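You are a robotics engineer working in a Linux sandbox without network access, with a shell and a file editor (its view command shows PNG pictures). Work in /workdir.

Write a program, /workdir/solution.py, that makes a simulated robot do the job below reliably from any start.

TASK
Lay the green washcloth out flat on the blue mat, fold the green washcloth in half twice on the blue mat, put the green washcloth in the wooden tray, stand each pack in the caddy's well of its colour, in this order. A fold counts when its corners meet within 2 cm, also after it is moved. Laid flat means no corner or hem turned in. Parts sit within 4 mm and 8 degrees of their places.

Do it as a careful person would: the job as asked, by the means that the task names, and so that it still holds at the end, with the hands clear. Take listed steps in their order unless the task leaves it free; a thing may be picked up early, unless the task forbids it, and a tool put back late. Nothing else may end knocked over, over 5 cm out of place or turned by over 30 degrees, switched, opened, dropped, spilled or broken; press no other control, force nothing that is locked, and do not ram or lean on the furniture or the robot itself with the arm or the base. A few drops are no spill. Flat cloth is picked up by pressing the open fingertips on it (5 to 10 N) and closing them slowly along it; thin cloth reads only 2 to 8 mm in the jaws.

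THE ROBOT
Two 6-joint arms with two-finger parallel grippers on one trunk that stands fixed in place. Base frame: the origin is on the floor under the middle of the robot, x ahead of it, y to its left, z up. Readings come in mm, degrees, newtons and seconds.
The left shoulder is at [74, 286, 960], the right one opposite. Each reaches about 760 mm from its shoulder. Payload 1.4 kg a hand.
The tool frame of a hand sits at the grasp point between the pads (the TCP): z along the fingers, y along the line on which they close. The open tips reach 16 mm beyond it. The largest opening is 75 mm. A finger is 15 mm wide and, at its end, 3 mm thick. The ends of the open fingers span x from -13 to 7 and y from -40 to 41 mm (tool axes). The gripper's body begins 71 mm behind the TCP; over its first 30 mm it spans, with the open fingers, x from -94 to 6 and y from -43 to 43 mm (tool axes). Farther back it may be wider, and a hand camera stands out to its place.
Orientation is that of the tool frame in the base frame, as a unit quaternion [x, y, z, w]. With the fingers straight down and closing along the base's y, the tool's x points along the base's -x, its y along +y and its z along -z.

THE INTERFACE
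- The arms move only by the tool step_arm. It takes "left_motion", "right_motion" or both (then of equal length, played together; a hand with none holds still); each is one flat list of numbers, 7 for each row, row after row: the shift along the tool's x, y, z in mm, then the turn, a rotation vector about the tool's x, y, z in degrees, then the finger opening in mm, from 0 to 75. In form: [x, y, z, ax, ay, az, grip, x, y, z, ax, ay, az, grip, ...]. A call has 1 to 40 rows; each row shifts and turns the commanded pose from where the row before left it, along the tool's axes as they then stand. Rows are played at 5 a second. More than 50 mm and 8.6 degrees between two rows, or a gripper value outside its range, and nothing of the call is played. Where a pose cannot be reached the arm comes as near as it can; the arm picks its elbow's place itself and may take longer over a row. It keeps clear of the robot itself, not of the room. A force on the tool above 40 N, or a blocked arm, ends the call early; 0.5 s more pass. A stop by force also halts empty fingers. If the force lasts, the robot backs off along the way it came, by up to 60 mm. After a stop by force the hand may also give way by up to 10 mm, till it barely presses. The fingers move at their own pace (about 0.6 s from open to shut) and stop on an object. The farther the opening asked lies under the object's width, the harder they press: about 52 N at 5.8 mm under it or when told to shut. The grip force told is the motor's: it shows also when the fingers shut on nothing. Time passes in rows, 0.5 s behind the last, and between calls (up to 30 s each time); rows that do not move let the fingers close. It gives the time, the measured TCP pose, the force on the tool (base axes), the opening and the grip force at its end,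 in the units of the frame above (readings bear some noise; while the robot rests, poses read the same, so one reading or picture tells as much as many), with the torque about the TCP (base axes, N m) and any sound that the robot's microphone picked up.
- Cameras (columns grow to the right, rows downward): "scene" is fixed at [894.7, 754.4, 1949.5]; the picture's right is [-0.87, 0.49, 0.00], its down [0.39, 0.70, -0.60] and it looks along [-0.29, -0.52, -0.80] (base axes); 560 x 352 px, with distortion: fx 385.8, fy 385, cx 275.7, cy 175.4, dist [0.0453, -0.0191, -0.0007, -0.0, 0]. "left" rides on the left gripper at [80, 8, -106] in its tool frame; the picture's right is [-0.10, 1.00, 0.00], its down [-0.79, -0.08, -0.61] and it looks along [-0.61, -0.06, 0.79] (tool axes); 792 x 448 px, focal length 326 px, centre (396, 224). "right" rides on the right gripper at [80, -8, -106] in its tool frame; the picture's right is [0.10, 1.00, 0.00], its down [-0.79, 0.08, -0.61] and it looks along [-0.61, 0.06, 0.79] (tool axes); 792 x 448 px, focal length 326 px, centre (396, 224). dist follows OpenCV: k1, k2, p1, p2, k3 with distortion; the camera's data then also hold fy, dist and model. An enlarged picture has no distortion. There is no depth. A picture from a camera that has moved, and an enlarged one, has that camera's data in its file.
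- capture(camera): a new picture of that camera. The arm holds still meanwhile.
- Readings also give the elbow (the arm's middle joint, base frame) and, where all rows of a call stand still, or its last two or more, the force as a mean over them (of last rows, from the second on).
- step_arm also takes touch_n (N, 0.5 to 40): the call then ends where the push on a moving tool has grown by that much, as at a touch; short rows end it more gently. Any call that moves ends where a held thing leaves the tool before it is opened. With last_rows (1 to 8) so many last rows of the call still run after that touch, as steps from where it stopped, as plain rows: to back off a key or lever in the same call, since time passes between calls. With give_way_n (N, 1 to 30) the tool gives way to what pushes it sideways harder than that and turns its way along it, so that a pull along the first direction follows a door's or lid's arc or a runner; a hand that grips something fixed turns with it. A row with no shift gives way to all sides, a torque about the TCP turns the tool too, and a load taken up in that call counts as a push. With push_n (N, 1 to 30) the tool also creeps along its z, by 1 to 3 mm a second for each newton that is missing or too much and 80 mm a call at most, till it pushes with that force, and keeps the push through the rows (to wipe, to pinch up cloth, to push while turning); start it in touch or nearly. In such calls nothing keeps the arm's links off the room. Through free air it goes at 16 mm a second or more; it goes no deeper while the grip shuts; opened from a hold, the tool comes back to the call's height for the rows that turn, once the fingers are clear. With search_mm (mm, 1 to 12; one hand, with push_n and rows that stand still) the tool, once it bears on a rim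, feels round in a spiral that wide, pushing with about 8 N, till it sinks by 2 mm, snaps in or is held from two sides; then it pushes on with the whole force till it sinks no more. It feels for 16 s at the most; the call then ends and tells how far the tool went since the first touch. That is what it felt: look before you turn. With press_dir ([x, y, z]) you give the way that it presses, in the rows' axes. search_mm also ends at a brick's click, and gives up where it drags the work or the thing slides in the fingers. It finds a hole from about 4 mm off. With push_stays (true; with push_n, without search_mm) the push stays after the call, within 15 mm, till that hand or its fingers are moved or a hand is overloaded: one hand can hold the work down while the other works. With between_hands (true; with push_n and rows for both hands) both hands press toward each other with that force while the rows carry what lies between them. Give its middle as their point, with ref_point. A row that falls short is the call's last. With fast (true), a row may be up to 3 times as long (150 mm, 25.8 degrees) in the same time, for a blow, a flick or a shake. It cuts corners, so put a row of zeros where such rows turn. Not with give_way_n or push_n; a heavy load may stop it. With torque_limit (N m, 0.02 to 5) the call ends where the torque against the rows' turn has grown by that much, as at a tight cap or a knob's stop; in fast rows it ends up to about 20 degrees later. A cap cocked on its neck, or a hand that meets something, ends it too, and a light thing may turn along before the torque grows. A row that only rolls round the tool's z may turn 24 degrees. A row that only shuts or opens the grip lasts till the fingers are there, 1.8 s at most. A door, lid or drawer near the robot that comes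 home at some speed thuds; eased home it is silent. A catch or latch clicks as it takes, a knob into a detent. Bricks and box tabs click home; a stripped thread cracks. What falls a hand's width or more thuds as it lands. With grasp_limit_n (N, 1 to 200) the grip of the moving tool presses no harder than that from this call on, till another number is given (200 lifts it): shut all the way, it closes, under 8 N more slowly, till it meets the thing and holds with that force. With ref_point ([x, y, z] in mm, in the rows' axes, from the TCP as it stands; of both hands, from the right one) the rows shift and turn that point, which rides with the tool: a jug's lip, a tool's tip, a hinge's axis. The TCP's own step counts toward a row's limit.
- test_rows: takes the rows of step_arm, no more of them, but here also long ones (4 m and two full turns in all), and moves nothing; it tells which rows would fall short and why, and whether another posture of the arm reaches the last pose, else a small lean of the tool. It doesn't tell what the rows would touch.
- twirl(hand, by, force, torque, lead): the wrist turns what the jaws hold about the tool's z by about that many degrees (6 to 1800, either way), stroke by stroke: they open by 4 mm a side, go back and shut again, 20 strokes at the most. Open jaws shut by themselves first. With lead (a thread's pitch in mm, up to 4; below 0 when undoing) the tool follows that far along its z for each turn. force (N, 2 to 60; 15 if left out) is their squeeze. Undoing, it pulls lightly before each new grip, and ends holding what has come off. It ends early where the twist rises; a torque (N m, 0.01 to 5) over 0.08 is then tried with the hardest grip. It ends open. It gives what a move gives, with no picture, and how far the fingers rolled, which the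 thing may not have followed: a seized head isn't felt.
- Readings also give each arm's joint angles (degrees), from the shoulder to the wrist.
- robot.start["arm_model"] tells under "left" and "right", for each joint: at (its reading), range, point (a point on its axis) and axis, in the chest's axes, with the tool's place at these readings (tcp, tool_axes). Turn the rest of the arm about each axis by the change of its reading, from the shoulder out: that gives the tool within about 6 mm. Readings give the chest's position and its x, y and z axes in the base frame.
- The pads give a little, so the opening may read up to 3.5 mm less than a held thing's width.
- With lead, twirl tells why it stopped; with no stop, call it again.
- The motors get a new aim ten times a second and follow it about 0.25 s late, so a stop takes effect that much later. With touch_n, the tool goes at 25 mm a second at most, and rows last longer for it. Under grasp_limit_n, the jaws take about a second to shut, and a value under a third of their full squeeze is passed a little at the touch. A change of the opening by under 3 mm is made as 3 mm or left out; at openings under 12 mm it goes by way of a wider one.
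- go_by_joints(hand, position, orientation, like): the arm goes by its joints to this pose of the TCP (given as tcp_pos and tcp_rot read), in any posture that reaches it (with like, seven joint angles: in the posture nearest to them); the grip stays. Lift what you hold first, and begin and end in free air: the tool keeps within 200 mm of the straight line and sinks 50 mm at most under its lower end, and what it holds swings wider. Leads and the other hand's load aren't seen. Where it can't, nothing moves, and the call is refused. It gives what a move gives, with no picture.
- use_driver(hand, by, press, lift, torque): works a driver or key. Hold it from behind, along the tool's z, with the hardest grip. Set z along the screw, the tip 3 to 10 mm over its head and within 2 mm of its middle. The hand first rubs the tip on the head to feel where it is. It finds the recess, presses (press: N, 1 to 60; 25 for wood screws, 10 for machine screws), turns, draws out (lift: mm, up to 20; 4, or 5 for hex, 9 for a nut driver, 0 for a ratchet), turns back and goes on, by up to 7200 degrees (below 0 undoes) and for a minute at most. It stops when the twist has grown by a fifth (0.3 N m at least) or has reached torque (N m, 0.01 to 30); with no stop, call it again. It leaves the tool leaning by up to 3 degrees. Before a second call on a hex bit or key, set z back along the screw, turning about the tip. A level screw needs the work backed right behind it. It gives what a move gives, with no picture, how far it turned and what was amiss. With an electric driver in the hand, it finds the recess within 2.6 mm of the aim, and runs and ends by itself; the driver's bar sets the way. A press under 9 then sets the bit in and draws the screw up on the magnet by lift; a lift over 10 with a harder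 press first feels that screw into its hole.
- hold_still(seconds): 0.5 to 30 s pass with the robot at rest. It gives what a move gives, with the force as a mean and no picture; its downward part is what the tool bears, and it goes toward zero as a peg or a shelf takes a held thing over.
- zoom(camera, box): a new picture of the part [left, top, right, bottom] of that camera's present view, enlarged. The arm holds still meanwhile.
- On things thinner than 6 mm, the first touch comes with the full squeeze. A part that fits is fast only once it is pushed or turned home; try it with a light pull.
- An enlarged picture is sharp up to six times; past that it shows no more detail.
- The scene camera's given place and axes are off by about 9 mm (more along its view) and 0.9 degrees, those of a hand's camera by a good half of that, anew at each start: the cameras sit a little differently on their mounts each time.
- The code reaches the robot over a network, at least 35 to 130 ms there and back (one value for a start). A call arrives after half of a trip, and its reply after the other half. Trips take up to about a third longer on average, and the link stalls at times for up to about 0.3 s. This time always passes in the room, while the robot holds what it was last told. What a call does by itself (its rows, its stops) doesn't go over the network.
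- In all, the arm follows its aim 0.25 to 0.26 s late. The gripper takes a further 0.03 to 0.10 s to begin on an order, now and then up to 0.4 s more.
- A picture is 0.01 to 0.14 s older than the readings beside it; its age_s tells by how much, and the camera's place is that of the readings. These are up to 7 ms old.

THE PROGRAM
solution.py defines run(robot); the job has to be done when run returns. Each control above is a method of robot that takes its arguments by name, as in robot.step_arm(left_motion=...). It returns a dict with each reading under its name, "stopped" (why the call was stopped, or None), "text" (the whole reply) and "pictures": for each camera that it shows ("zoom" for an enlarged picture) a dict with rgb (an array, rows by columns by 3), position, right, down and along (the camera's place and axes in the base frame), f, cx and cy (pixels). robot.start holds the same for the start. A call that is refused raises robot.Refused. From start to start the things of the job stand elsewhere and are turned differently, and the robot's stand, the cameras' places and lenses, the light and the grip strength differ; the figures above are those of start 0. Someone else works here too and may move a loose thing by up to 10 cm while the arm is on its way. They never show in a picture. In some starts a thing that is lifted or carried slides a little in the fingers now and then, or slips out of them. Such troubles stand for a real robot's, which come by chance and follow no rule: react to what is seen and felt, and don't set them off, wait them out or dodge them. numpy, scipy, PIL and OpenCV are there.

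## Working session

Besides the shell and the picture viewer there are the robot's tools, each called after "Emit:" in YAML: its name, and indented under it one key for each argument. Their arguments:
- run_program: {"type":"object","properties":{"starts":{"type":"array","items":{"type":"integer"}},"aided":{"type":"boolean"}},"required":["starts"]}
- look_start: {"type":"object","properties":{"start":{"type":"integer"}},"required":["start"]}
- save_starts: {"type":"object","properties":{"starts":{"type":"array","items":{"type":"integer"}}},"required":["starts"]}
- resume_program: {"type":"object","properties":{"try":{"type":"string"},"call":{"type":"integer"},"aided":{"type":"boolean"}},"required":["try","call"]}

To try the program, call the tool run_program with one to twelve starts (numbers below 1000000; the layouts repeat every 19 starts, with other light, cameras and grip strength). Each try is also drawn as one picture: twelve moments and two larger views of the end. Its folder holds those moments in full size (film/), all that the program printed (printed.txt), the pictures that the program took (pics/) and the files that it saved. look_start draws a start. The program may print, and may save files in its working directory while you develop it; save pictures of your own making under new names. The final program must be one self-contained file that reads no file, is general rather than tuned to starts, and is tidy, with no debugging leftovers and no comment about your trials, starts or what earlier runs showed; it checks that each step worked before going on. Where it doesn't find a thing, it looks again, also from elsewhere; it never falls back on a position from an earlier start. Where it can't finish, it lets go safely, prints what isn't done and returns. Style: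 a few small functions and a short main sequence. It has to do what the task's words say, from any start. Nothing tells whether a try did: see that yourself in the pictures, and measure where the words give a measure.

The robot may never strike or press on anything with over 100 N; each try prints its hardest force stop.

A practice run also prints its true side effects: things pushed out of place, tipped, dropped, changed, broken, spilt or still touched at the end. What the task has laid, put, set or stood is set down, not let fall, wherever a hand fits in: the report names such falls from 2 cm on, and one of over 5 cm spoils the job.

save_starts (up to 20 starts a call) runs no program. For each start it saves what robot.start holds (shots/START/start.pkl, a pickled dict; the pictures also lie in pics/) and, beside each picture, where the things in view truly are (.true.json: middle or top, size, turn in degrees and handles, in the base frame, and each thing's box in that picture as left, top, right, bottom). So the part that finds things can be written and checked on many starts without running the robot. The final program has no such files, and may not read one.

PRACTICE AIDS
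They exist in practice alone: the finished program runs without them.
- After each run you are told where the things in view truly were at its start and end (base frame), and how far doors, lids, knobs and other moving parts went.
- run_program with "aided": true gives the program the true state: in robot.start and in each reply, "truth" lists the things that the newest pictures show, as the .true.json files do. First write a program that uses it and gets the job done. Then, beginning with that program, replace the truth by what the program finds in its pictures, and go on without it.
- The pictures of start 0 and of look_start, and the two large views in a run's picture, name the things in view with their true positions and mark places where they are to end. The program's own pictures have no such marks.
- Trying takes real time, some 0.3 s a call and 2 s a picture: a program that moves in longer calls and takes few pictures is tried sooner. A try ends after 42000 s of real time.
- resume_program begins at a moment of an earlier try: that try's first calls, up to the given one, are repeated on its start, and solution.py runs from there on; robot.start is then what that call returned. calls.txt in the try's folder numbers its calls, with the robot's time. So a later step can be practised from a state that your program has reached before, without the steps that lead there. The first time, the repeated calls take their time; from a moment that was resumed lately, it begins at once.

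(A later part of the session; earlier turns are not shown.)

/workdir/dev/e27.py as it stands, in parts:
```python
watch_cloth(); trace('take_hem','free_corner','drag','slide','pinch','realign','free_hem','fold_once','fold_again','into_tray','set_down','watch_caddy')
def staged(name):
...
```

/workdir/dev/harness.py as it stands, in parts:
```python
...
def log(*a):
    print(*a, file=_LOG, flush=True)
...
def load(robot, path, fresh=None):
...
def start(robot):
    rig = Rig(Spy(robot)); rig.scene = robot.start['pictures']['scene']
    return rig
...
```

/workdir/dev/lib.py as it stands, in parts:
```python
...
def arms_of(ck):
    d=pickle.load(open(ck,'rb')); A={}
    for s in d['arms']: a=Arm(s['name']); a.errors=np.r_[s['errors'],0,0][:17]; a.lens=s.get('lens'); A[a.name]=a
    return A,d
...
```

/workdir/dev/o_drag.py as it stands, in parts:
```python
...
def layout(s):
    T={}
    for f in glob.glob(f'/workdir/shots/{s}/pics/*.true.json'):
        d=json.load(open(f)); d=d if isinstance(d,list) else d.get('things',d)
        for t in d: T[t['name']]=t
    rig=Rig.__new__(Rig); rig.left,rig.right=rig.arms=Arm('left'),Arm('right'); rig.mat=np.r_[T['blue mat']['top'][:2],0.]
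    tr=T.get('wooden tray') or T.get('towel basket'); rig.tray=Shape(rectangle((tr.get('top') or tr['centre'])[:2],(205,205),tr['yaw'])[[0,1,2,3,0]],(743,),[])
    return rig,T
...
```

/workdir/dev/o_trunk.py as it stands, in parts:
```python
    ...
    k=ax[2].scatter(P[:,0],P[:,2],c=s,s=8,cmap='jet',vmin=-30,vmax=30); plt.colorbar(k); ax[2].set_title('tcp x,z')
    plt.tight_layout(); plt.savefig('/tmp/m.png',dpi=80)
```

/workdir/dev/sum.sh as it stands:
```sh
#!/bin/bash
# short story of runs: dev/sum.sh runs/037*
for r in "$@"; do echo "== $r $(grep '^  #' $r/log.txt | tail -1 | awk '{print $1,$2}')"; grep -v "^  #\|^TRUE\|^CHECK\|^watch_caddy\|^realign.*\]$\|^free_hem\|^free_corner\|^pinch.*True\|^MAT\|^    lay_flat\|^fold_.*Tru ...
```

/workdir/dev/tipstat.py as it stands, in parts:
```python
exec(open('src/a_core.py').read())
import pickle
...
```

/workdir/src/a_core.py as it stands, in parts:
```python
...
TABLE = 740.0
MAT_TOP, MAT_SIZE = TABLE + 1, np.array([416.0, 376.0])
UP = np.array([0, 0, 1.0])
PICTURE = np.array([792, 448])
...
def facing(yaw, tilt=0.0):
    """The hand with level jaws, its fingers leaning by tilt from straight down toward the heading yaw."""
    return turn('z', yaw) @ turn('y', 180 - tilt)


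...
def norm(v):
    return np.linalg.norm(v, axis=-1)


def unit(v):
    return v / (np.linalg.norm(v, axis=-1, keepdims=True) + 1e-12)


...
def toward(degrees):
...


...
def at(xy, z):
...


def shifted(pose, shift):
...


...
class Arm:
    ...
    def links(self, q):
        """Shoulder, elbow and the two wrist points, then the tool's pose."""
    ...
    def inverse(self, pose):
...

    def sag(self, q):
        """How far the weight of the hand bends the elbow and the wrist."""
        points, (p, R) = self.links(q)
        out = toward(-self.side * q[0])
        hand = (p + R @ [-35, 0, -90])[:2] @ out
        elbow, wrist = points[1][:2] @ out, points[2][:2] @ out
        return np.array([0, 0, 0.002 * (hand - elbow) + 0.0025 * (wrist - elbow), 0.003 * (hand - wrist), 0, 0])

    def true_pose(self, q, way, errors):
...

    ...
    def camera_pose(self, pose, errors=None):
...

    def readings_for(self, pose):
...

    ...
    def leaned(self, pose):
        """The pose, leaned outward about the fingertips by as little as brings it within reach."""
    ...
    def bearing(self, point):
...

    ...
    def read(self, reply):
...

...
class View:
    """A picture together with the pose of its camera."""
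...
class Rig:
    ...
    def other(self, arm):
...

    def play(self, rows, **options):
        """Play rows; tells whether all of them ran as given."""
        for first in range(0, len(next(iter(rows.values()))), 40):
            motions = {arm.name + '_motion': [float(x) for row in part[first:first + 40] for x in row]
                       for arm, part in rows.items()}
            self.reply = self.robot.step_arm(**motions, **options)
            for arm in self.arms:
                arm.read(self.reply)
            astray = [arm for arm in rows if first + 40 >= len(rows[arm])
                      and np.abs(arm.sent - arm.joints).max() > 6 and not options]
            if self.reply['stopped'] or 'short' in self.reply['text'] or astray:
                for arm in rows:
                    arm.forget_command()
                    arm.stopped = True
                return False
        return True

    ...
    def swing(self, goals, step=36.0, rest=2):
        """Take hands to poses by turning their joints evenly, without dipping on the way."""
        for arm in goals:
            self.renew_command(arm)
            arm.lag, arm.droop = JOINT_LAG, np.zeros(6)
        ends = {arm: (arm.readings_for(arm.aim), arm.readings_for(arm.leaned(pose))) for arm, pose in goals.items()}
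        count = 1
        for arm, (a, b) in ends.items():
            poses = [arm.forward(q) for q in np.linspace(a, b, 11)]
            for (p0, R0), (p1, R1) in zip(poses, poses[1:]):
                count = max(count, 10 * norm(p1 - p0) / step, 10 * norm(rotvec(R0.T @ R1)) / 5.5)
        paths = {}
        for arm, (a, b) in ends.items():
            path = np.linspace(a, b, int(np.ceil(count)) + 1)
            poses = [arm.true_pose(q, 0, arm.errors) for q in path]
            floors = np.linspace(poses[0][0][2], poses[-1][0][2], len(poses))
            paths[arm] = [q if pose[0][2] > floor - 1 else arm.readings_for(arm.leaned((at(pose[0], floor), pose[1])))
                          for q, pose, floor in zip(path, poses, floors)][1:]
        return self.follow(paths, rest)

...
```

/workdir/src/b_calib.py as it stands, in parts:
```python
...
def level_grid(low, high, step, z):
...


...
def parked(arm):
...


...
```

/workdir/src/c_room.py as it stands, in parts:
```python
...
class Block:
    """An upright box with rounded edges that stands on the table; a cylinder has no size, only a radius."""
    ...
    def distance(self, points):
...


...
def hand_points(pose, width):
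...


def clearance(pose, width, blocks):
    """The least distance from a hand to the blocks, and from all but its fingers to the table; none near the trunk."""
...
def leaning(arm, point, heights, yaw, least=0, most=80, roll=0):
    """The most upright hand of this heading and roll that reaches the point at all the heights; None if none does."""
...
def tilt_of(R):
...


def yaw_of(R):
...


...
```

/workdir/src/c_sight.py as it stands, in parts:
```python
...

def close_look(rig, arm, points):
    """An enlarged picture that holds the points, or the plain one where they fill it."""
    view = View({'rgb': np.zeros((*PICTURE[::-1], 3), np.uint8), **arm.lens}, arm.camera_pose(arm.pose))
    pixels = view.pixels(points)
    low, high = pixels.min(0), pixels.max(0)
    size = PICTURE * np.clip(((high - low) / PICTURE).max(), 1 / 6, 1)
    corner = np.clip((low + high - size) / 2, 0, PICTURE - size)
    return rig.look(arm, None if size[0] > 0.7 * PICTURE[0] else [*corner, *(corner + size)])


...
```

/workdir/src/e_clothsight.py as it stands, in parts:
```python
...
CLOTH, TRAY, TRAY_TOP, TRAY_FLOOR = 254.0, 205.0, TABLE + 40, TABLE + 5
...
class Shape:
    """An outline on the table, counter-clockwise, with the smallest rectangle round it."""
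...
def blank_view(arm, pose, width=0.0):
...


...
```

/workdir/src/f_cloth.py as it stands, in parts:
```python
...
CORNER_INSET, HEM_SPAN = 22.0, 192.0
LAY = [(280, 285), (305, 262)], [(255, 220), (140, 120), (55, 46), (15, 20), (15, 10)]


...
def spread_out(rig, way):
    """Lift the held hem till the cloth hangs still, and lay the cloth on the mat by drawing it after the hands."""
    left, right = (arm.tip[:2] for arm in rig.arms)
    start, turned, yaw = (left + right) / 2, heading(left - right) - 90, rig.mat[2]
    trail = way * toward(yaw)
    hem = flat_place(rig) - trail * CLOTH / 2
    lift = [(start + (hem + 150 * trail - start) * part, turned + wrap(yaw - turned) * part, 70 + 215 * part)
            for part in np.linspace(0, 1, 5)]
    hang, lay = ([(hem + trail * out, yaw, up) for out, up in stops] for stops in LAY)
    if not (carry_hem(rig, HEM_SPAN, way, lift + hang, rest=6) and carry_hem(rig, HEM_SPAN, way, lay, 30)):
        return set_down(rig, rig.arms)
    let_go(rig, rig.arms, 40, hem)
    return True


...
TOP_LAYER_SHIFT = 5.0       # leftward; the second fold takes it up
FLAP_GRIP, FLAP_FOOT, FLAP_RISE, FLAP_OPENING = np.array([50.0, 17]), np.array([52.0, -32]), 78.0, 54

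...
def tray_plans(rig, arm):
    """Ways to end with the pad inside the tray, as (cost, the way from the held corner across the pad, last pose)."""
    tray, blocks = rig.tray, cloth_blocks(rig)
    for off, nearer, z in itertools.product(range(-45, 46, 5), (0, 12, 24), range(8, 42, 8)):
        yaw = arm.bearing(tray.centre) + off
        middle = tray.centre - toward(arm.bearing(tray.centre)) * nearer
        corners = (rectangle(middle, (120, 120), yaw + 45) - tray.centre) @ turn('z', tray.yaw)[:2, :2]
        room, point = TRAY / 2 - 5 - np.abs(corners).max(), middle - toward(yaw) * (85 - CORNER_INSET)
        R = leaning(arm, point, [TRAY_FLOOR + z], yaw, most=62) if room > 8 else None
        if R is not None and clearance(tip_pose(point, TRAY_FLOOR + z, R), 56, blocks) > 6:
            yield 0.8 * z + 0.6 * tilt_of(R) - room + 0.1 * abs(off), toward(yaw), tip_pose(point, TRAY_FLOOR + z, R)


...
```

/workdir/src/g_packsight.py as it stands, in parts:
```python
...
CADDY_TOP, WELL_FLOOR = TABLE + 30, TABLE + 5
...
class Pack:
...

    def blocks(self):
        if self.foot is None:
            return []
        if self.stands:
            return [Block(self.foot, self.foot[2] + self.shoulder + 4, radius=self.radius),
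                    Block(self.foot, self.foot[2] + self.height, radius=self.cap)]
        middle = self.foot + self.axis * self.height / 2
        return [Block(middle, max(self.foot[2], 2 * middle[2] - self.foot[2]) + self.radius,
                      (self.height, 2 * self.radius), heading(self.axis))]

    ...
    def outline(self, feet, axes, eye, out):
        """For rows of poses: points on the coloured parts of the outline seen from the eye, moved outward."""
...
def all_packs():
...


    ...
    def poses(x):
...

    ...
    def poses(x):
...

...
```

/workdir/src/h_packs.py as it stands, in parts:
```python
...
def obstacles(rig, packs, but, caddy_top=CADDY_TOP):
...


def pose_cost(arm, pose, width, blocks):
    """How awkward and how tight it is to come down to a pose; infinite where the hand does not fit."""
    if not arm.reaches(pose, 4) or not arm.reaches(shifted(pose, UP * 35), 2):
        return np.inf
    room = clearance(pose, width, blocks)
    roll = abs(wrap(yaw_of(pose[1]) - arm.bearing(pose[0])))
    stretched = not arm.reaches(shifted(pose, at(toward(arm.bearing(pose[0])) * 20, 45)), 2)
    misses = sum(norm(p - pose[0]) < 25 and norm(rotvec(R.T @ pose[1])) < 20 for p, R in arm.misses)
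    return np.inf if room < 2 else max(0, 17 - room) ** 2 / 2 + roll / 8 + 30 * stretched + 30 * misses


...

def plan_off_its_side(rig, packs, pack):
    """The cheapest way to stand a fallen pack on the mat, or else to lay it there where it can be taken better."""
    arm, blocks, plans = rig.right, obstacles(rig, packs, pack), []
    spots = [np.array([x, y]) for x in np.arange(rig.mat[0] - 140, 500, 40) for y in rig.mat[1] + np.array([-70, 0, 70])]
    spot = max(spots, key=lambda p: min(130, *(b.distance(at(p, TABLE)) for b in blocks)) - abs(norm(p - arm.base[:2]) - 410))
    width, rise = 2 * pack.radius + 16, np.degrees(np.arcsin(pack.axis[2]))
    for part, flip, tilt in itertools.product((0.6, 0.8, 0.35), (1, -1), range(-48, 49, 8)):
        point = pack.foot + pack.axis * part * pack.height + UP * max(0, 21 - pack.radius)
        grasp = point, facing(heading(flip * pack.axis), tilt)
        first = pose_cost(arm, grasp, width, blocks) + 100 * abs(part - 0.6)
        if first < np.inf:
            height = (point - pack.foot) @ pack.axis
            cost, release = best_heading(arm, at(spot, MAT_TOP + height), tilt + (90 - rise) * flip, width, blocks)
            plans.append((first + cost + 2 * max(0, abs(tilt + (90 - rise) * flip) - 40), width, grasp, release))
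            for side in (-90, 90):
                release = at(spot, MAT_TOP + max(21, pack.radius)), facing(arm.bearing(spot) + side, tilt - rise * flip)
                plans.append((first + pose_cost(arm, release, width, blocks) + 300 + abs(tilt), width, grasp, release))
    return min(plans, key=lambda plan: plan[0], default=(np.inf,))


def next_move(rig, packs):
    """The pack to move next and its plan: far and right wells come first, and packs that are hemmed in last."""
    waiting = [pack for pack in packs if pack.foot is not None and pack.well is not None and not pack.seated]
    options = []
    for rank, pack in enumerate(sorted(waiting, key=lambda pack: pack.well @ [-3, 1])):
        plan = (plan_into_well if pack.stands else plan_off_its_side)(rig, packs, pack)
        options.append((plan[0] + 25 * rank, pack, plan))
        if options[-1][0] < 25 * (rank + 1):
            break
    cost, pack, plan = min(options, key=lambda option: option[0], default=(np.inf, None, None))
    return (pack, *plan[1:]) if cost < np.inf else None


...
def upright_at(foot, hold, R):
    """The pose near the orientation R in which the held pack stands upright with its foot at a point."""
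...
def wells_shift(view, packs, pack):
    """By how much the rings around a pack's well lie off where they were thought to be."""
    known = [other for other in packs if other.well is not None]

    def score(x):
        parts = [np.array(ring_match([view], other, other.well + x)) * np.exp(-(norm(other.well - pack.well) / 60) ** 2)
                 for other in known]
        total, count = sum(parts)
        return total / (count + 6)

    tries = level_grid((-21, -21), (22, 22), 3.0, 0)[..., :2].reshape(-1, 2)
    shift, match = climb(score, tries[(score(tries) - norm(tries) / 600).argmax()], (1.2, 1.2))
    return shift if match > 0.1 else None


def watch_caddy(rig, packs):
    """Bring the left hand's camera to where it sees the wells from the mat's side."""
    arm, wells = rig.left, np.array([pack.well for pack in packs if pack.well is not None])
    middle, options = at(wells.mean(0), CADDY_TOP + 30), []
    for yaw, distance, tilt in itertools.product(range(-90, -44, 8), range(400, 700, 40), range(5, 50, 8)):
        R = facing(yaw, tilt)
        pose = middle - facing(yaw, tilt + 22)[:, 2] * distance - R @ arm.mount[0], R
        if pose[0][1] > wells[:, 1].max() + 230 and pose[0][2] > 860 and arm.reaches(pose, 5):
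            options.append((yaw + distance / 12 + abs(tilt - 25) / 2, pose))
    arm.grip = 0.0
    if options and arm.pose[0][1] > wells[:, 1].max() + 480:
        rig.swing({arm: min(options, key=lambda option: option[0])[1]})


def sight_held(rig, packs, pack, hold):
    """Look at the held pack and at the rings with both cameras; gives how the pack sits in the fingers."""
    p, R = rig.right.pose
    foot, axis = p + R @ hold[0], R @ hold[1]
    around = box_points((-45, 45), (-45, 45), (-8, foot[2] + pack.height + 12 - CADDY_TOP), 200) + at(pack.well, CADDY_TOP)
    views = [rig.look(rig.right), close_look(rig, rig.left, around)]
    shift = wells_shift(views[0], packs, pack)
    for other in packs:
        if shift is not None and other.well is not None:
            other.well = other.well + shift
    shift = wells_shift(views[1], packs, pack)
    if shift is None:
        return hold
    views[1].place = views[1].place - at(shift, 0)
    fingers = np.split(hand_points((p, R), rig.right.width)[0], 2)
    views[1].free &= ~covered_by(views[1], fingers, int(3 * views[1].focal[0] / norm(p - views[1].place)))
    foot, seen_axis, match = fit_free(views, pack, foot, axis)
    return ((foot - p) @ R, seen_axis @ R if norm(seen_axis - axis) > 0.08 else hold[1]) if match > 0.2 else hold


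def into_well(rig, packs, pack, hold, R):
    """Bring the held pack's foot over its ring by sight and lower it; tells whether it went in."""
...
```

```bash
cd /workdir && cat src/e_clothsight.py; grep -n "clearance(" src/*.py | cut -c1-170; grep -n "def blank_view" -A6 src/b_calib.py; grep -n "def parked" -A5 src/b_calib.py;  grep -n "def pose_to_see" -A14 src/b_calib.py
```

```text
# ---------------------------------------------------------------- seeing the cloth and the tray

CLOTH, TRAY, TRAY_TOP, TRAY_FLOOR = 254.0, 205.0, TABLE + 40, TABLE + 5
ONE_LAYER, TWO_LAYERS, FOUR_LAYERS = (TABLE + 4,), (TABLE + 7,), (TABLE + 6, TABLE + 16)    # heights of the outline


def is_cloth(view):
    red, green, blue = cv2.split(cv2.GaussianBlur(view.rgb, (0, 0), 0.8).astype(float))
    return green - np.maximum(red, blue) > 0.15 * green + 2


def is_tray(view):
    red, _, blue = cv2.split(cv2.GaussianBlur(view.rgb, (0, 0), 1.0) + 1.0)
    warmth = np.log(red / blue)
    warmth -= np.median(np.r_[0, warmth[is_wood(view)]])
    return morph(morph((warmth > 0.21) & (warmth < 0.7) & view.coloured(26, 16, 20), cv2.MORPH_CLOSE, 5), cv2.MORPH_OPEN, 5)


class Shape:
    """An outline on the table, counter-clockwise, with the smallest rectangle round it."""

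    def __init__(self, outline, levels, unseen):
        self.levels, self.unseen = levels, unseen
        self.area = cv2.contourArea(outline.astype(np.float32), oriented=True)
        outline, self.area = outline[::1 if self.area > 0 else -1], abs(self.area)
        run = np.r_[0, np.cumsum(norm(np.diff(outline, axis=0)))]
        self.outline = np.array([np.interp(np.arange(0, run[-1], 2.0), run, part) for part in outline.T]).T
        centre, size, yaw = cv2.minAreaRect(self.outline.astype(np.float32))
        self.centre, self.yaw = np.array(centre), wrap(yaw, 90)
        self.size = np.array(size if abs(wrap(yaw, 180)) < 45 else size[::-1])
        self.box = rectangle(self.centre, self.size, self.yaw)      # near right, far right, far left, near left

    def angles(self, reach):
        """The inner angle at each point, between the chords to the points so many mm before and after it."""
        before, after = (np.roll(self.outline, k * reach // 2, 0) - self.outline for k in (1, -1))
        return (heading(before.T) - heading(after.T)) % 360

    def corners(self):
        """The outline's corners in their order, as (index, the way inward, how unlike a cloth's own corner it is)."""
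        fine, wide = self.angles(10), self.angles(28)
        both, found = fine + wide, []
        for k in np.nonzero((both == minimum_filter1d(both, 21, mode='wrap')) & (wide < 132))[0]:
            flanks = self.outline[[k - 17, (k + 17) % len(both)]] - self.outline[k]
            found.append((k, unit(unit(flanks).sum(0)), max(0, fine[k] - 100) + abs(wide[k] - 85)))
        return found

    def tip(self, outward):
        return self.outline[(self.outline @ toward(outward)).argmax()]

    def tips(self):
        """The outline's points that lie farthest toward the box's corners."""
        return np.array([self.tip(self.yaw + angle) for angle in (-135, -45, 45, 135)])

    def fills(self, low, high, slack):
        """Whether it is a rectangle with sides in these ranges, whose corners lack no more than the slack."""
        lacking = max(norm(self.outline - corner).min() for corner in self.box)
        return bool(np.all((self.size > low) & (self.size < high)) and lacking < slack and not len(self.unseen))


def shapes(rig, views, is_thing, levels):
    """The things of one colour to the left of the packs, the largest first; each part is taken from the best picture."""
    step, layers = 2.0, []
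    grids = np.array([level_grid(rig.mat[:2] - [330, 200], rig.mat[:2] + [420, 660], step, z) for z in levels])
    for view in views:
        thing = is_thing(view)
        shown = seen_on(view, ~hidden_by_hand(view, 18) | thing & ~hidden_by_hand(view, 0), grids).all(0)
        layers.append((shown, shown * sample(thing, view.pixels(grids)).min(0)))
    known, cover = np.zeros(grids.shape[1:3], bool), np.zeros(grids.shape[1:3])
    for shown, thing in sorted(layers, key=lambda layer: -layer[1].sum()):
        known, cover = known | shown, np.where(known, cover, thing)
    cover, found = cv2.GaussianBlur(cover, (0, 0), 0.6), []
    for cells in outlines(cover > 0.5, 4000 / step ** 2):
        cut = sample(morph(~known, cv2.MORPH_DILATE, 5), cells) > 0.5
        outline = grids[0, 0, 0, :2] + step * sharpen_outline(cells, cover, 2.0)[0][:, ::-1]
        found.append(Shape(outline, levels, outline[cut]))
    return found


def blank_view(arm, pose, width=0.0):
    view = View({'rgb': np.zeros((*PICTURE[::-1], 3), np.uint8), **arm.lens}, arm.camera_pose(pose))
    view.arm, view.width = arm, width
    return view


def best_view(rig, arm, points):
    """The pose from which a camera sees most of the points past shut or open fingers, from as steeply as may be."""
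    view, opened = (blank_view(arm, parked(arm), width) for width in (0, 75))
    free, (place, axes) = ~hidden_by_hand(view, 18) | ~hidden_by_hand(opened, 18), arm.camera_mount(arm.errors)
    middle, options = (points.min(0) + points.max(0)) / 2, []
    for off, tilt, ahead, aside in itertools.product(range(-90, 91, 30), range(-30, 41, 10), (22, 28, 34), (-18, 0, 18)):
        R = facing(arm.bearing(middle) + off, tilt)
        ray, view.axes = R @ turn('y', -ahead) @ turn('x', aside)[:, 2], R @ axes
        for height in (280, 320, 360, 400, 440) if ray[2] < -0.5 else ():
            view.place = middle + ray * height / ray[2]
            pixels = view.pixels(points)
            columns, rows = pixels[view.inside(pixels, 6)].astype(int).T
            cost = np.degrees(np.arccos(-ray[2])) + 0.02 * height + 0.04 * abs(off) + 0.1 * abs(aside)
            options.append((cost - 160 * free[rows, columns].sum() / len(points), (view.place - R @ place, R)))
    for _, pose in sorted(options, key=lambda option: option[0]):
        if pose[0][0] > 225 and arm.side * pose[0][1] > -90 and arm.reaches(pose, 5) and clearance(pose, 75, [rig.wall]) > 40:
            return pose
    raise GiveUp('a part of the table cannot be looked at')


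def ring(centre, radius, z):
    return np.array([at(centre + radius * toward(angle), z) for angle in range(0, 360, 10)])


def see(rig, find, places, radius):
    """Look at places in turn until find gives a shape, and then from as many sides as it takes to see all of it."""
    arm, views, places = rig.left, [], list(places)
    wanted = ring(places.pop(0), radius, TABLE)
    for _ in range(len(places) + 4):
        arm.grip = 0.0
        rig.swing({arm: best_view(rig, arm, wanted), rig.right: parked(rig.right)})
        for width in (0, 75):
            if width:
                rig.set_grip([arm], width, rows=4)
            views.append(rig.look(arm))
            shape = find(views)
            if shape is not None and not len(shape.unseen):
                return shape
        if shape is not None:
            wanted = np.concatenate([ring(point, 45, TABLE)[::6] for point in shape.unseen[::1 + len(shape.unseen) // 12]]
                                    + [ring(shape.centre, shape.size.mean() / 2, TABLE)])
        elif places:
            wanted = ring(places.pop(0), radius, TABLE)
    return shape


def table_places(rig):
    return [rig.mat[:2] + offset for offset in ([0, 0], [-60, 340], [200, 300], [80, 520])]


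def see_cloth(rig, levels=ONE_LAYER):
    def find(views):
        return next(iter(shapes(rig, views, is_cloth, levels)), None)

    rough = find([View(rig.robot.capture(camera='scene')['pictures']['scene'])])
    places = table_places(rig) if rough is None else [rough.centre] + table_places(rig)
    cloth = see(rig, find, places, 190 if rough is None else min(190, norm(rough.size) / 2 + 20))
    if cloth is None:
        raise GiveUp('the washcloth was not found')
    return cloth


def fit_tray(shape):
    """How much of the tray's square an outline follows at best, and that square."""
    def score(fits):
        out = np.array([np.abs((shape.outline - fit[:2]) @ turn('z', fit[2])[:2, :2]).max(1) for fit in fits]) - TRAY / 2
        return np.sum(1 / (1 + (out / 5) ** 2), 1) / (2 * TRAY)

    fit, share = max((climb(score, [*shape.centre, shape.yaw + off], [12, 12, 4], 5) for off in (-20, 0, 20)),
                     key=lambda fit: fit[1])
    return share, Shape(rectangle(fit[:2], (TRAY, TRAY), fit[2])[[0, 1, 2, 3, 0]], shape.levels, shape.unseen[:0])


def tray_in(rig, views):
    """The tray's square, or else a brown shape that is not all seen and may be a part of it."""
    found = [shape for shape in shapes(rig, views, is_tray, (TABLE + 3, TRAY_TOP - 2)) if shape.size.max() < 1.7 * TRAY]
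    share, square = max(map(fit_tray, found), key=lambda fit: fit[0], default=(0, None))
    return square if share > 0.66 else next((shape for shape in found if len(shape.unseen)), None)


def see_tray(rig, views=()):
    rough = tray_in(rig, views) or rig.tray
    places = ([rough.centre] if rough else []) + table_places(rig)[::-1]
    tray = see(rig, lambda views: tray_in(rig, views), places, 165)
    if tray is None or len(tray.unseen):
        raise GiveUp('the wooden tray was not found')
    rig.tray = tray


def cloth_edges(view, z):
    """Where a picture's green edges lie if they are at the height z, and which of its pixels are free of the hand."""
    free = ~hidden_by_hand(view, 12)
    edges = np.concatenate([np.zeros((0, 2))] + outlines(is_cloth(view), 300))
    return view.on_level(edges[view.inside(edges, 2) & (sample(free, edges) > 0.5)], z)[:, :2], free


def free_corner(view, outward, near, radius):
    """The tip of the square corner that sticks out farthest in a heading, near a point; None if there is none."""
    edges, _ = cloth_edges(view, ONE_LAYER[0])
    edges = edges[norm(edges - near[:2]) < radius]
    if len(edges) < 50:
        return None
    tip = edges[(edges @ toward(outward)).argmax()]
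    flanks = edges[np.abs(norm(edges - tip) - 15) < 3] - tip
    sides = wrap(heading(flanks.T) - outward + 180)
    if not (sides > 0).any() or not (sides < 0).any() or not 72 < sides.max() - sides.min() < 108:
        return None
    return tip


def realign(cloth, view, point, radius):
    """How the outline near a point must shift and turn to lie on the edges that a picture shows; None if it won't."""
    edges, free = cloth_edges(view, cloth.levels[0])
    near = cloth.outline[norm(cloth.outline - point) < radius]
    near = near[seen_on(view, free, np.c_[near, np.full(len(near), cloth.levels[0])])] - point
    if len(edges) < 20 or len(near) < 12:
        return None
    tree = cKDTree(edges)

    def score(fits):
        moved = np.array([near @ turn('z', fit[2])[:2, :2].T + fit[:2] for fit in fits])
        gaps = tree.query(point + moved, distance_upper_bound=40)[0]
        return np.mean(1 / (1 + (gaps / 3) ** 2), 1) - 0.002 * norm(fits[:, :2]) - 0.004 * np.abs(fits[:, 2])

    fit, agreement = climb(score, [0, 0, 0], [7, 7, 2], 6)
    return fit if agreement > 0.42 else None


src/c_room.py:43:def clearance(pose, width, blocks):
src/c_room.py:81:        if R is not None and all(clearance(tip_pose(point, z, R), width, blocks) > 9 for z in heights):
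src/c_sight.py:40:                and clearance(pose, 0, [rig.wall]) > 40):
src/d_pinch.py:106:        if all(R is not None and clearance(tip_pose(point, TABLE, R), 70, cloth_blocks(rig)) > 9 for point, R in zip(ends, Rs)):
src/e_clothsight.py:100:        if pose[0][0] > 225 and arm.side * pose[0][1] > -90 and arm.reaches(pose, 5) and clearance(pose, 75, [rig.wall]) > 40:
src/f_cloth.py:42:        if R is None or clearance(tip_pose(point, TABLE, R), 48, cloth_blocks(rig)) < 9:
src/f_cloth.py:222:        if all(R is not None and clearance(tip_pose(p, TABLE + 15, R), FLAP_OPENING, cloth_blocks(rig)) > 4 for p, R in spots):
src/f_cloth.py:277:        if R is not None and clearance(tip_pose(point, TRAY_FLOOR + z, R), 56, blocks) > 6:
src/f_cloth.py:301:              if all(arm.reaches(pose) and clearance(pose, 72, cloth_blocks(rig)) > 9 for pose in poses)]
src/h_packs.py:57:    room = clearance(pose, width, blocks)
src/h_packs.py:127:    rig.swing({arm: back if back and clearance(back, width, [rig.wall]) > 15 else above})
90:def parked(arm):
91-    return np.array([300.0, 380.0 * arm.side, 1000.0]), facing(0, 15)
92-
93-
94-def pose_to_see(arm, point, yaw, height, tilt=0.0, ahead=30.0):
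95-    """A pose at a height, near the asked tilt, whose camera sees the point so far ahead of the fingers' line."""
94:def pose_to_see(arm, point, yaw, height, tilt=0.0, ahead=30.0):
95-    """A pose at a height, near the asked tilt, whose camera sees the point so far ahead of the fingers' line."""
96-    for lean in np.arange(tilt, 46, 5.0):
97-        R = facing(yaw, lean)
98-        lens = R @ arm.mount[0]
99-        back = (height + lens[2] - point[2]) * np.tan(np.radians(min(lean + ahead, 55)))
100-        p = at(point[:2] - toward(yaw) * back - lens[:2], height)
101-        p[0] += max(0, 215 - p[0] - lens[0], 250 - p[0])
102-        if arm.reaches((p, R), 5):
103-            return p, R
104-    return None
105-
106-
107-def fit_errors(rig):
108-    """Fit the mat's place and both arms' errors to all the edges and fingertips that were seen."""
```

```bash
cd /workdir && python3 - <<'EOF'
import re
def sub(f,a,b,n=1):
    s=open(f).read(); assert s.count(a)>=1,(f,a); assert n==0 or s.count(a)==n,(f,a,s.count(a)); open(f,'w').write(s.replace(a,b))
A='src/a_core.py'
sub(A,'''    def sag(self, q):''','''    def wrist_motor(self, pose):
        """Points round the end of the motor that stands out of the wrist."""
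        (_, _, upper, wrist), _ = self.links(self.inverse(pose))
        along, side = unit(wrist - upper), at(toward(self.bearing(wrist) + 90), 0)
        return wrist + 90 * np.cross(along, side) + 31 * toward(np.arange(0, 360, 45)).T @ [along, side]

    def sag(self, q):''')
sub(A,'''"""Take hands to poses by turning their joints evenly, without dipping on the way."""''','''"""Take hands to poses by turning their joints evenly, without dipping or nearing the wall on the way."""''')
sub(A,'''            floors = np.linspace(poses[0][0][2], poses[-1][0][2], len(poses))
            paths[arm] = [q if pose[0][2] > floor - 1 else arm.readings_for(arm.leaned((at(pose[0], floor), pose[1])))
                          for q, pose, floor in zip(path, poses, floors)][1:]
''','''            room = np.array([[0, min(25, self.wall_room(arm, pose, arm.grip)), pose[0][2]] for pose in poses])
            lacks = np.maximum(0, np.linspace(room[0], room[-1], len(room)) - room)
            paths[arm] = [q if norm(lack) < 1 else arm.readings_for(arm.leaned(shifted(pose, lack)))
                          for q, pose, lack in zip(path, poses, lacks)][1:]
''')
sub(A,'''    def play(self, rows, **options):''','''    def wall_room(self, arm, pose, width):
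        points = np.concatenate([*hand_points(pose, width), arm.wrist_motor(pose)])
        return np.inf if self.wall is None else self.wall.distance(points).min()

    def play(self, rows, **options):''')
S='src/c_sight.py'
sub(S,"and clearance(pose, 0, [rig.wall]) > 40):","and clearance(pose, 0, []) > 40 and rig.wall_room(arm, pose, 0) > 40):")
sub(S,'''def close_look(rig, arm, points):
    """An enlarged picture that holds the points, or the plain one where they fill it."""
    view = View({'rgb': np.zeros((*PICTURE[::-1], 3), np.uint8), **arm.lens}, arm.camera_pose(arm.pose))
    pixels = view.pixels(points)
''','''def blank_view(arm, pose, width=0.0):
    view = View({'rgb': np.zeros((*PICTURE[::-1], 3), np.uint8), **arm.lens}, arm.camera_pose(pose))
    view.arm, view.width = arm, width
    return view


def close_look(rig, arm, points):
    """An enlarged picture that holds the points, or the plain one where they fill it."""
    pixels = blank_view(arm, arm.pose).pixels(points)
''')
E='src/e_clothsight.py'
sub(E,'''def blank_view(arm, pose, width=0.0):
    view = View({'rgb': np.zeros((*PICTURE[::-1], 3), np.uint8), **arm.lens}, arm.camera_pose(pose))
    view.arm, view.width = arm, width
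    return view


''','')
sub(E,"found.append(Shape(outline, levels, outline[cut]))","found.append(Shape(outline, levels, outline[cut & (cut.sum() > 3)]))")
sub(E,"clearance(pose, 75, [rig.wall]) > 40","clearance(pose, 75, []) > 40")
F='src/f_cloth.py'
sub(F,"R = leaning(arm, point, [TRAY_FLOOR + z], yaw, most=62) if room > 8 else None","R = leaning(arm, point, [TRAY_FLOOR + z], yaw, SQUEEZE_TILT, 62) if room > 8 else None")
sub(F,"FLAP_GRIP, FLAP_FOOT,","SQUEEZE_TILT = 33           # an upright hand would shear the pad's layers\nFLAP_GRIP, FLAP_FOOT,")
sub(F,'''LAY = [(280, 285), (305, 262)], [(255, 220), (140, 120), (55, 46), (15, 20), (15, 10)]
''','''HANGING = [(280, 285), (305, 262)]      # the held hem's way, as (distance from its last place, height)
LAYING = [(255, 220), (140, 120), (55, 46), (15, 20), (15, 10)]
''')
sub(F,"for stops in LAY)","for stops in (HANGING, LAYING))")
G='src/g_packsight.py'
sub(G,'''    def blocks(self):''','''    def shift_well(self, shift):
        if self.well is not None:
            self.foot = self.foot + at(shift, 0) if self.seated else self.foot
            self.well = self.well + shift

    def blocks(self):''')
H='src/h_packs.py'
sub(H,'''    """How awkward and how tight it is to come down to a pose; infinite where the hand does not fit."""''','''    """How awkward and how tight it is to come down to a pose among the wall and the other blocks."""''')
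sub(H,"    room = clearance(pose, width, blocks)\n","    room = min(clearance(pose, width, blocks), blocks[0].distance(arm.wrist_motor(pose)).min())\n")
sub(H,'''def plan_off_its_side(rig, packs, pack):
    """The cheapest way to stand a fallen pack on the mat, or else to lay it there where it can be taken better."""
    arm, blocks, plans = rig.right, obstacles(rig, packs, pack), []
    spots = [np.array([x, y]) for x in np.arange(rig.mat[0] - 140, 500, 40) for y in rig.mat[1] + np.array([-70, 0, 70])]
    spot = max(spots, key=lambda p: min(130, *(b.distance(at(p, TABLE)) for b in blocks)) - abs(norm(p - arm.base[:2]) - 410))
''','''def free_spot(rig, blocks):
    """A place on the mat with room round it, in easy reach of the right hand."""
    spots = [at((x, rig.mat[1] + y), MAT_TOP) for x in np.arange(rig.mat[0] - 140, 500, 40) for y in (-70, 0, 70)]
    return max(spots, key=lambda p: min(130, *(b.distance(p) for b in blocks)) - abs(norm((p - rig.right.base)[:2]) - 410))


def plan_off_its_side(rig, packs, pack):
    """The cheapest way to stand a fallen pack on the mat, or else to lay it there where it can be taken better."""
    arm, blocks, plans = rig.right, obstacles(rig, packs, pack), []
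    spot = free_spot(rig, blocks)
''')
sub(H,"options.append((plan[0] + 25 * rank, pack, plan))","options.append((plan[0] + 25 * rank - 60 * (not pack.stands), pack, plan))")
sub(H,"rig.swing({arm: back if back and clearance(back, width, [rig.wall]) > 15 else above})","rig.swing({arm: back if back and min(clearance(back, width, []), rig.wall_room(arm, back, width)) > 15 else above})")
sub(H,"level_grid((-21, -21), (22, 22), 3.0, 0)","level_grid((-33, -33), (34, 34), 3.0, 0)")
sub(H,'''def watch_caddy(rig, packs):
    """Bring the left hand's camera to where it sees the wells from the mat's side."""
    arm, wells = rig.left, np.array([pack.well for pack in packs if pack.well is not None])
    middle, options = at(wells.mean(0), CADDY_TOP + 30), []
''','''def watch_well(rig, packs, pack):
    """Bring the left hand's camera to where it sees a pack's well from the mat's side, past the other packs."""
    arm, wells = rig.left, np.array([other.well for other in packs if other.well is not None])
    middle, others, options = at(wells.mean(0), CADDY_TOP + 30), obstacles(rig, packs, pack)[2:], []
''')
sub(H,'''            options.append((yaw + distance / 12 + abs(tilt - 25) / 2, pose))
    arm.grip = 0.0
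    if options and arm.pose[0][1] > wells[:, 1].max() + 480:
        rig.swing({arm: min(options, key=lambda option: option[0])[1]})
''','''            line = np.linspace(at(pack.well, CADDY_TOP + 5), arm.camera_pose(pose)[0], 60)
            hidden = pack.radius - min([pack.radius] + [block.distance(line).min() for block in others])
            options.append((yaw + distance / 12 + abs(tilt - 25) / 2 + 3 * hidden, pose))
    arm.grip = 0.0
    _, pose = min(options, key=lambda option: option[0], default=(0, arm.aim))
    if norm(pose[0] - arm.aim[0]) > 30:
        rig.swing({arm: pose})
''')
sub(H,'''    for other in packs:
        if shift is not None and other.well is not None:
            other.well = other.well + shift
''','''    for other in packs if shift is not None else ():
        other.shift_well(shift)
''')
sub(H,'''            watch_caddy(rig, packs)
            done = into_well(rig, packs, pack, hold, release[1])
            release = shifted(grasp, UP * (TABLE - pack.foot[2] if not done else 0))
''','''            watch_well(rig, packs, pack)
            done = into_well(rig, packs, pack, hold, release[1])
            if not done:
                rig.swing({rig.left: parked(rig.left)})
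                spot = free_spot(rig, obstacles(rig, packs, pack))
                release = upright_at(spot, hold, facing(arm.bearing(spot), tilt_of(release[1])))
''')
EOF
sed -i "s/'watch_caddy'/'watch_well'/" dev/e27.py; sed -i 's/watch_caddy/watch_well/' dev/sum.sh; cat dev/undef.py | head -20; python3 dev/undef.py; cat dev/o_drag.py | head -30
```

```text
import ast,builtins,sys,glob
src=open('/workdir/solution.py').read(); t=ast.parse(src)
defined=set(dir(builtins))
for n in ast.walk(t):
    if isinstance(n,(ast.FunctionDef,ast.ClassDef)): defined.add(n.name)
    elif isinstance(n,ast.Name) and isinstance(n.ctx,ast.Store): defined.add(n.id)
    elif isinstance(n,ast.arg): defined.add(n.arg)
    elif isinstance(n,ast.alias): defined.add((n.asname or n.name).split('.')[0])
    elif isinstance(n,ast.ExceptHandler) and n.name: defined.add(n.name)
print('undefined:',{n.id for n in ast.walk(t) if isinstance(n,ast.Name) and n.id not in defined})
s=''.join(open(f).read() for f in sorted(glob.glob('/workdir/src/[a-y]_*.py'))); t=ast.parse(s)
used={n.id for n in ast.walk(t) if isinstance(n,ast.Name) and isinstance(n.ctx,ast.Load)}|{n.attr for n in ast.walk(t) if isinstance(n,ast.Attribute)}
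print('unused:',[n.name for n in ast.walk(t) if isinstance(n,ast.FunctionDef) and n.name not in used and not n.name.startswith('__')]+[x.id for n in t.body if isinstance(n,ast.Assign) for x in ast.walk(n.targets[0]) if isinstance(x,ast.Name) and x.id not in used])
undefined: set()
unused: []
exec(open('/workdir/dev/lib.py').read())
import time
def layout(s):
    T={}
    for f in glob.glob(f'/workdir/shots/{s}/pics/*.true.json'):
        d=json.load(open(f)); d=d if isinstance(d,list) else d.get('things',d)
        for t in d: T[t['name']]=t
    rig=Rig.__new__(Rig); rig.left,rig.right=rig.arms=Arm('left'),Arm('right'); rig.mat=np.r_[T['blue mat']['top'][:2],0.]
    tr=T.get('wooden tray') or T.get('towel basket'); rig.tray=Shape(rectangle((tr.get('top') or tr['centre'])[:2],(205,205),tr['yaw'])[[0,1,2,3,0]],(743,),[])
    return rig,T
class Fake:
    def __init__(s,c):
        C=np.array(c['own_corners'])[:,:2]; s.centre=np.array(c['centre'][:2]); s.outline=C[[2,3]]
    def corners(s): return [(k,unit(s.centre-s.outline[k]),25) for k in (0,1)]
if __name__=='__main__':
  for s in range(19):
    rig,T=layout(s); c=Fake(T['green washcloth']); t=time.time()
    P=sorted(drag_plans(rig,c),key=lambda p:p[0]); cost,arm,(p,R),last=P[0]; goal=(last[0]+last[1]@TIP)[:2]
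    axis=heading(goal-c.centre); sq=rectangle(goal-150*toward(axis),(254,254),axis+45); e=[hem_effort(rig,sq[[k-1,k]],1) for k in range(4)]; k=int(np.argmin(e)); h=sq[[k-1,k]]
    print(s,rig.mat[:2],'cost %.0f'%cost,arm.name[0],p.round(),'->',goal.round(),'tilt %.0f'%tilt_of(last[1]),'pros %.0f'%prospect(rig,c.centre,goal),'hem',h.round().tolist(),'yaw %.0f eff %.0f'%(heading(h[0]-h[1])-90,e[k]),np.sort(e)[1].round(),'len %.0f'%norm(goal-p),'%.1fs'%(time.time()-t))
```

```bash
cd /workdir && cat > dev/o_packs.py <<'EOF'
exec(open('/workdir/dev/o_drag.py').read().split('class Fake')[0])
NAMES=dict(yellow='baby shampoo bottle',teal='hair rinse bottle',purple='curl spray can',orange='hair butter jar',green='scalp oil bottle',red='hair foam bottle')
WELLS=dict(yellow=(39,64),teal=(39,0),purple=(39,-64),orange=(-28.5,64),green=(-28.5,0),red=(-28.5,-64))
for s in (map(int,sys.argv[1:]) if sys.argv[1:] else range(19)):
    rig,T=layout(s)
    for f in glob.glob(f'/workdir/shots/{s+19}/pics/*.true.json'):
        for t in json.load(open(f)): T.setdefault(t['name'],t)
    rig.wall=Block([0,rig.mat[1]-1540],3000,(4000,2000)); packs=all_packs(); c=rig.mat[:2]+[60,-310]
    for p in packs:
        p.well=c+WELLS[p.name]
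        if NAMES[p.name] in T: p.foot,p.axis=at(T[NAMES[p.name]]['centre'],TABLE),UP
    out=[]; t=time.time(); rig.left.aim=parked(rig.left); moved=[]
    def sw(g): rig.left.aim=g[rig.left]; moved.append(1)
    rig.swing=sw
    while True:
        m=next_move(rig,packs)
        if not m: break
        p,w,g,r=m; b=obstacles(rig,packs,p); n=len(moved); watch_well(rig,packs,p)
        out.append('%s t%d c%.0f/%.0f w%.0f%s'%(p.name[0],tilt_of(g[1]),pose_cost(rig.right,g,w,b),pose_cost(rig.right,r,2*p.radius+9,obstacles(rig,packs,p,CADDY_TOP-14)),min(99,rig.wall_room(rig.right,g,w)),' L%d'%yaw_of(rig.left.aim[1]) if len(moved)>n else '')); p.foot=at(p.well,WELL_FLOOR)
    print(s,' | '.join(out),'LEFT',[p.name for p in packs if p.foot is not None and not p.seated],'%.0fs'%(time.time()-t))
EOF
timeout 570 python3 dev/o_packs.py
```

```text
Traceback (most recent call last):
  File "/workdir/dev/o_packs.py", line 7, in <module>
    for t in json.load(open(f)): T.setdefault(t['name'],t)
                                              ~^^^^^^^^
TypeError: string indices must be integers, not 'str'
```

```bash
cd /workdir && sed -i "s/for t in json.load(open(f)): T.setdefault(t\['name'\],t)/for t in json.load(open(f))['things']: T.setdefault(t['name'],t)/" dev/o_packs.py && timeout 570 python3 dev/o_packs.py
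```

```text
0 p t49 c0/0 w99 L-74 | t t56 c0/0 w23 | y t42 c0/0 w99 | r t34 c0/0 w99 | g t27 c0/0 w99 | o t34 c0/0 w16 LEFT [] 1s
1 p t14 c0/0 w99 L-90 | t t49 c4/4 w21 | y t7 c0/1 w99 | r t42 c6/0 w18 | g t14 c0/1 w99 | o t56 c0/0 w21 LEFT [] 3s
2 p t34 c2/0 w99 L-82 | t t34 c4/0 w99 | y t34 c0/2 w99 | r t14 c0/0 w99 | g t42 c0/0 w17 | o t21 c0/0 w60 LEFT [] 2s
3 p t34 c0/0 w99 L-82 | t t34 c0/0 w32 | y t34 c0/2 w99 | r t14 c0/0 w99 | g t14 c0/1 w33 | o t14 c0/2 w64 LEFT [] 1s
4 p t7 c4/0 w99 L-90 | t t7 c2/0 w99 | y t7 c0/3 w99 | r t7 c2/0 w15 | g t7 c0/0 w99 | o t21 c8/0 w18 LEFT [] 2s
5 p t7 c0/0 w48 L-90 | t t7 c0/0 w99 | y t7 c0/3 w99 | r t49 c4/2 w27 | g t14 c0/0 w99 | o t42 c0/1 w17 LEFT [] 2s
6 p t34 c0/0 w60 L-82 | t t34 c0/0 w99 | y t34 c0/2 w99 | r t21 c2/0 w21 | g t42 c6/0 w22 | o t21 c0/0 w99 LEFT [] 2s
7 p t34 c0/0 w59 L-82 | t t34 c0/0 w50 | y t34 c0/2 w99 | r t27 c2/0 w23 | g t14 c6/0 w99 | o t21 c0/0 w99 LEFT [] 1s
8 p t34 c0/0 w99 L-82 | t t34 c0/0 w99 | y t34 c0/2 w99 | r t14 c0/0 w99 | g t56 c2/0 w19 | o t21 c0/0 w90 LEFT [] 2s
9 p t56 c0/2 w99 L-66 | t t49 c0/0 w99 | y t56 c2/0 w22 | r t34 c0/0 w99 | g t34 c0/0 w99 | o t56 c0/0 w19 LEFT [] 1s
10 p t27 c8/0 w99 L-82 | t t21 c0/0 w99 | y t21 c0/1 w99 | r t34 c0/0 w22 | g t7 c0/3 w99 | o t21 c0/0 w27 LEFT [] 2s
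11 p t7 c5/0 w99 L-90 | t t0 c5/0 w72 | y t0 c0/2 w99 | r t7 c0/1 w73 | g t7 c4/6 w99 LEFT ['orange'] 2s
12 p t21 c0/0 w99 L-82 | t t21 c0/0 w99 | y t21 c0/1 w99 | r t49 c0/0 w19 | g t14 c0/1 w99 | o t56 c0/0 w19 LEFT [] 2s
13 p t7 c0/0 w99 L-90 | t t7 c0/0 w28 | y t7 c4/3 w99 | r t7 c0/0 w99 | g t14 c0/0 w99 | o t21 c0/0 w93 LEFT [] 1s
14 p t34 c0/0 w75 L-82 | t t34 c0/0 w99 | y t34 c0/2 w99 | r t14 c0/0 w99 | g t14 c0/0 w99 | o t49 c0/1 w16 LEFT [] 2s
15 p t34 c7/0 w18 L-90 | t t34 c8/0 w24 | y t7 c0/1 w99 | r t7 c0/0 w99 | g t34 c6/0 w16 | o t14 c0/2 w80 LEFT [] 3s
16 p t21 c0/0 w99 L-82 | t t49 c5/2 w17 | y t21 c0/3 w99 | r t7 c0/0 w99 | g t14 c0/0 w99 | o t21 c0/0 w31 LEFT [] 2s
17 p t42 c0/4 w99 L-74 | t t34 c4/0 w99 | y t34 c0/0 w98 | r t27 c0/0 w16 | g t21 c0/0 w99 | o t21 c0/0 w99 LEFT [] 1s
18 p t14 c0/0 w55 L-90 | t t49 c6/2 w28 | y t7 c0/1 w99 | r t7 c0/0 w99 | g t7 c0/4 w54 | o t42 c0/0 w18 LEFT [] 2s
```

```bash
cd /workdir && python3 - <<'EOF'
import sys; sys.path.insert(0,'dev'); from lib import *
for run in sorted(glob.glob('runs/02[0-4]_*')+glob.glob('runs/04[24]_*')):
    ck=sorted(glob.glob(run+'/ck_*.pkl'))
    if not ck: continue
    try: A,d=arms_of(ck[0])
    except Exception as e: continue
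    arm=A['right']; wall=d['rig']['mat'][1]-540; out=[]
    for f in sorted(glob.glob(run+'/pics/*_right.json')):
        D=json.load(open(f)); R=np.array([D['right'],D['down'],D['along']]).T@arm.mount[1].T; U,_,W=np.linalg.svd(R); R=U@W
        q=arm.inverse((np.array(D['position'])-R@arm.mount[0],R)); pose=arm.true_pose(q,0,arm.errors)
        m=arm.wrist_motor(pose)[:,1].min()-wall
        if m<14: out.append('%.0f(y%.0f t%.0f b%.0f)'%(m,yaw_of(pose[1]),tilt_of(pose[1]),arm.bearing(pose[0])))
    print(run[5:],'leant',open(run+'/log.txt').read().count('leant'),*list(dict.fromkeys(out))[:7])
EOF
```

```text
020_start0 leant 0
020_start3 leant 0
021_start0 leant 0 11(y-6 t21 b-36)
021_start3 leant 0
022_start1 leant 0
022_start12 leant 0 12(y5 t14 b-24)
022_start6 leant 0
022_start9 leant 0
042_start11 leant 0
042_start2 leant 0 10(y-1 t1 b-31) -1(y-1 t13 b-32)
042_start3 leant 0
044_start1 leant 0
044_start11 leant 10 1(y13 t1 b-49) -0(y13 t0 b-49) 0(y13 t0 b-49) 1(y13 t0 b-49) -1(y13 t0 b-49) 2(y13 t1 b-49)
044_start13 leant 0
044_start4 leant 0 8(y-1 t5 b-35)
```

```bash
cd /workdir && cat dev/e28.py | head -30; ls runs/043*; python3 - <<'EOF'
import sys; sys.path.insert(0,'dev'); from lib import *
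ims=[]
for s in (11,30,4,18):
    d=pickle.load(open(f'shots/{s}/start.pkl','rb'))['pictures']['scene']; v=View(d); im=cv2.resize(v.rgb[...,::-1],None,fx=1.3,fy=1.3,interpolation=cv2.INTER_CUBIC)
    for y in range(-600,601,100):
        p=(v.pixels(np.array([162,y,855.]))*1.3).astype(int); cv2.circle(im,tuple(map(int,p)),2,(0,0,255),-1)
        if abs(y)>=400: cv2.putText(im,str(y),tuple(map(int,p)),0,.35,(0,255,255))
    ims.append(im)
cv2.imwrite('/tmp/m.png',np.vstack([np.hstack(ims[:2]),np.hstack(ims[2:])]))
EOF
```

```text
def run(robot):
    import re
    rig=Rig(robot); arm=rig.right; rng=np.random.default_rng(int(arm.joints[0]*10)%97); out=[]
    arm.grip=50.0; rig.swing({arm:(np.array([330,-330,1000.]),facing(0,0)),rig.left:parked(rig.left)}); t0=time.time(); n=0
    while time.time()-t0<420:
        p=np.array([rng.uniform(175,310),rng.uniform(-620,-60),980.]); R=facing(arm.bearing(p)+rng.uniform(-105,105),rng.choice([0,0,7,14,21,28]))
        low=p-UP*220
        if not all(np.all((q>JOINT_RANGE[:,0]+2)&(q<JOINT_RANGE[:,1]-2)) for q in (arm.inverse((p,R)),arm.inverse((low,R)))): continue
        if clearance((low,R),75,[])>0 and clearance((low-[25,0,0],R),75,[])>0: continue
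        p0,R0=arm.forward(arm.sent); w=float(rng.choice([45,65]))
        rows=[[*(R0.T@(p-p0)),*rotvec(R0.T@R),w]]+[[*(R.T@(-UP*10)),0,0,0,w]]*22
        t=robot.test_rows(right_motion=[float(x) for r in rows for x in r])['text']; n+=1
        if n<8: log(p,yaw_of(R),tilt_of(R),t)
        out.append((p,R,w,t))
    pickle.dump(out,open('map.pkl','wb')); print(n)
calls.txt
film
film.png
log.txt
map.pkl
pics
printed.txt
solution.py
```

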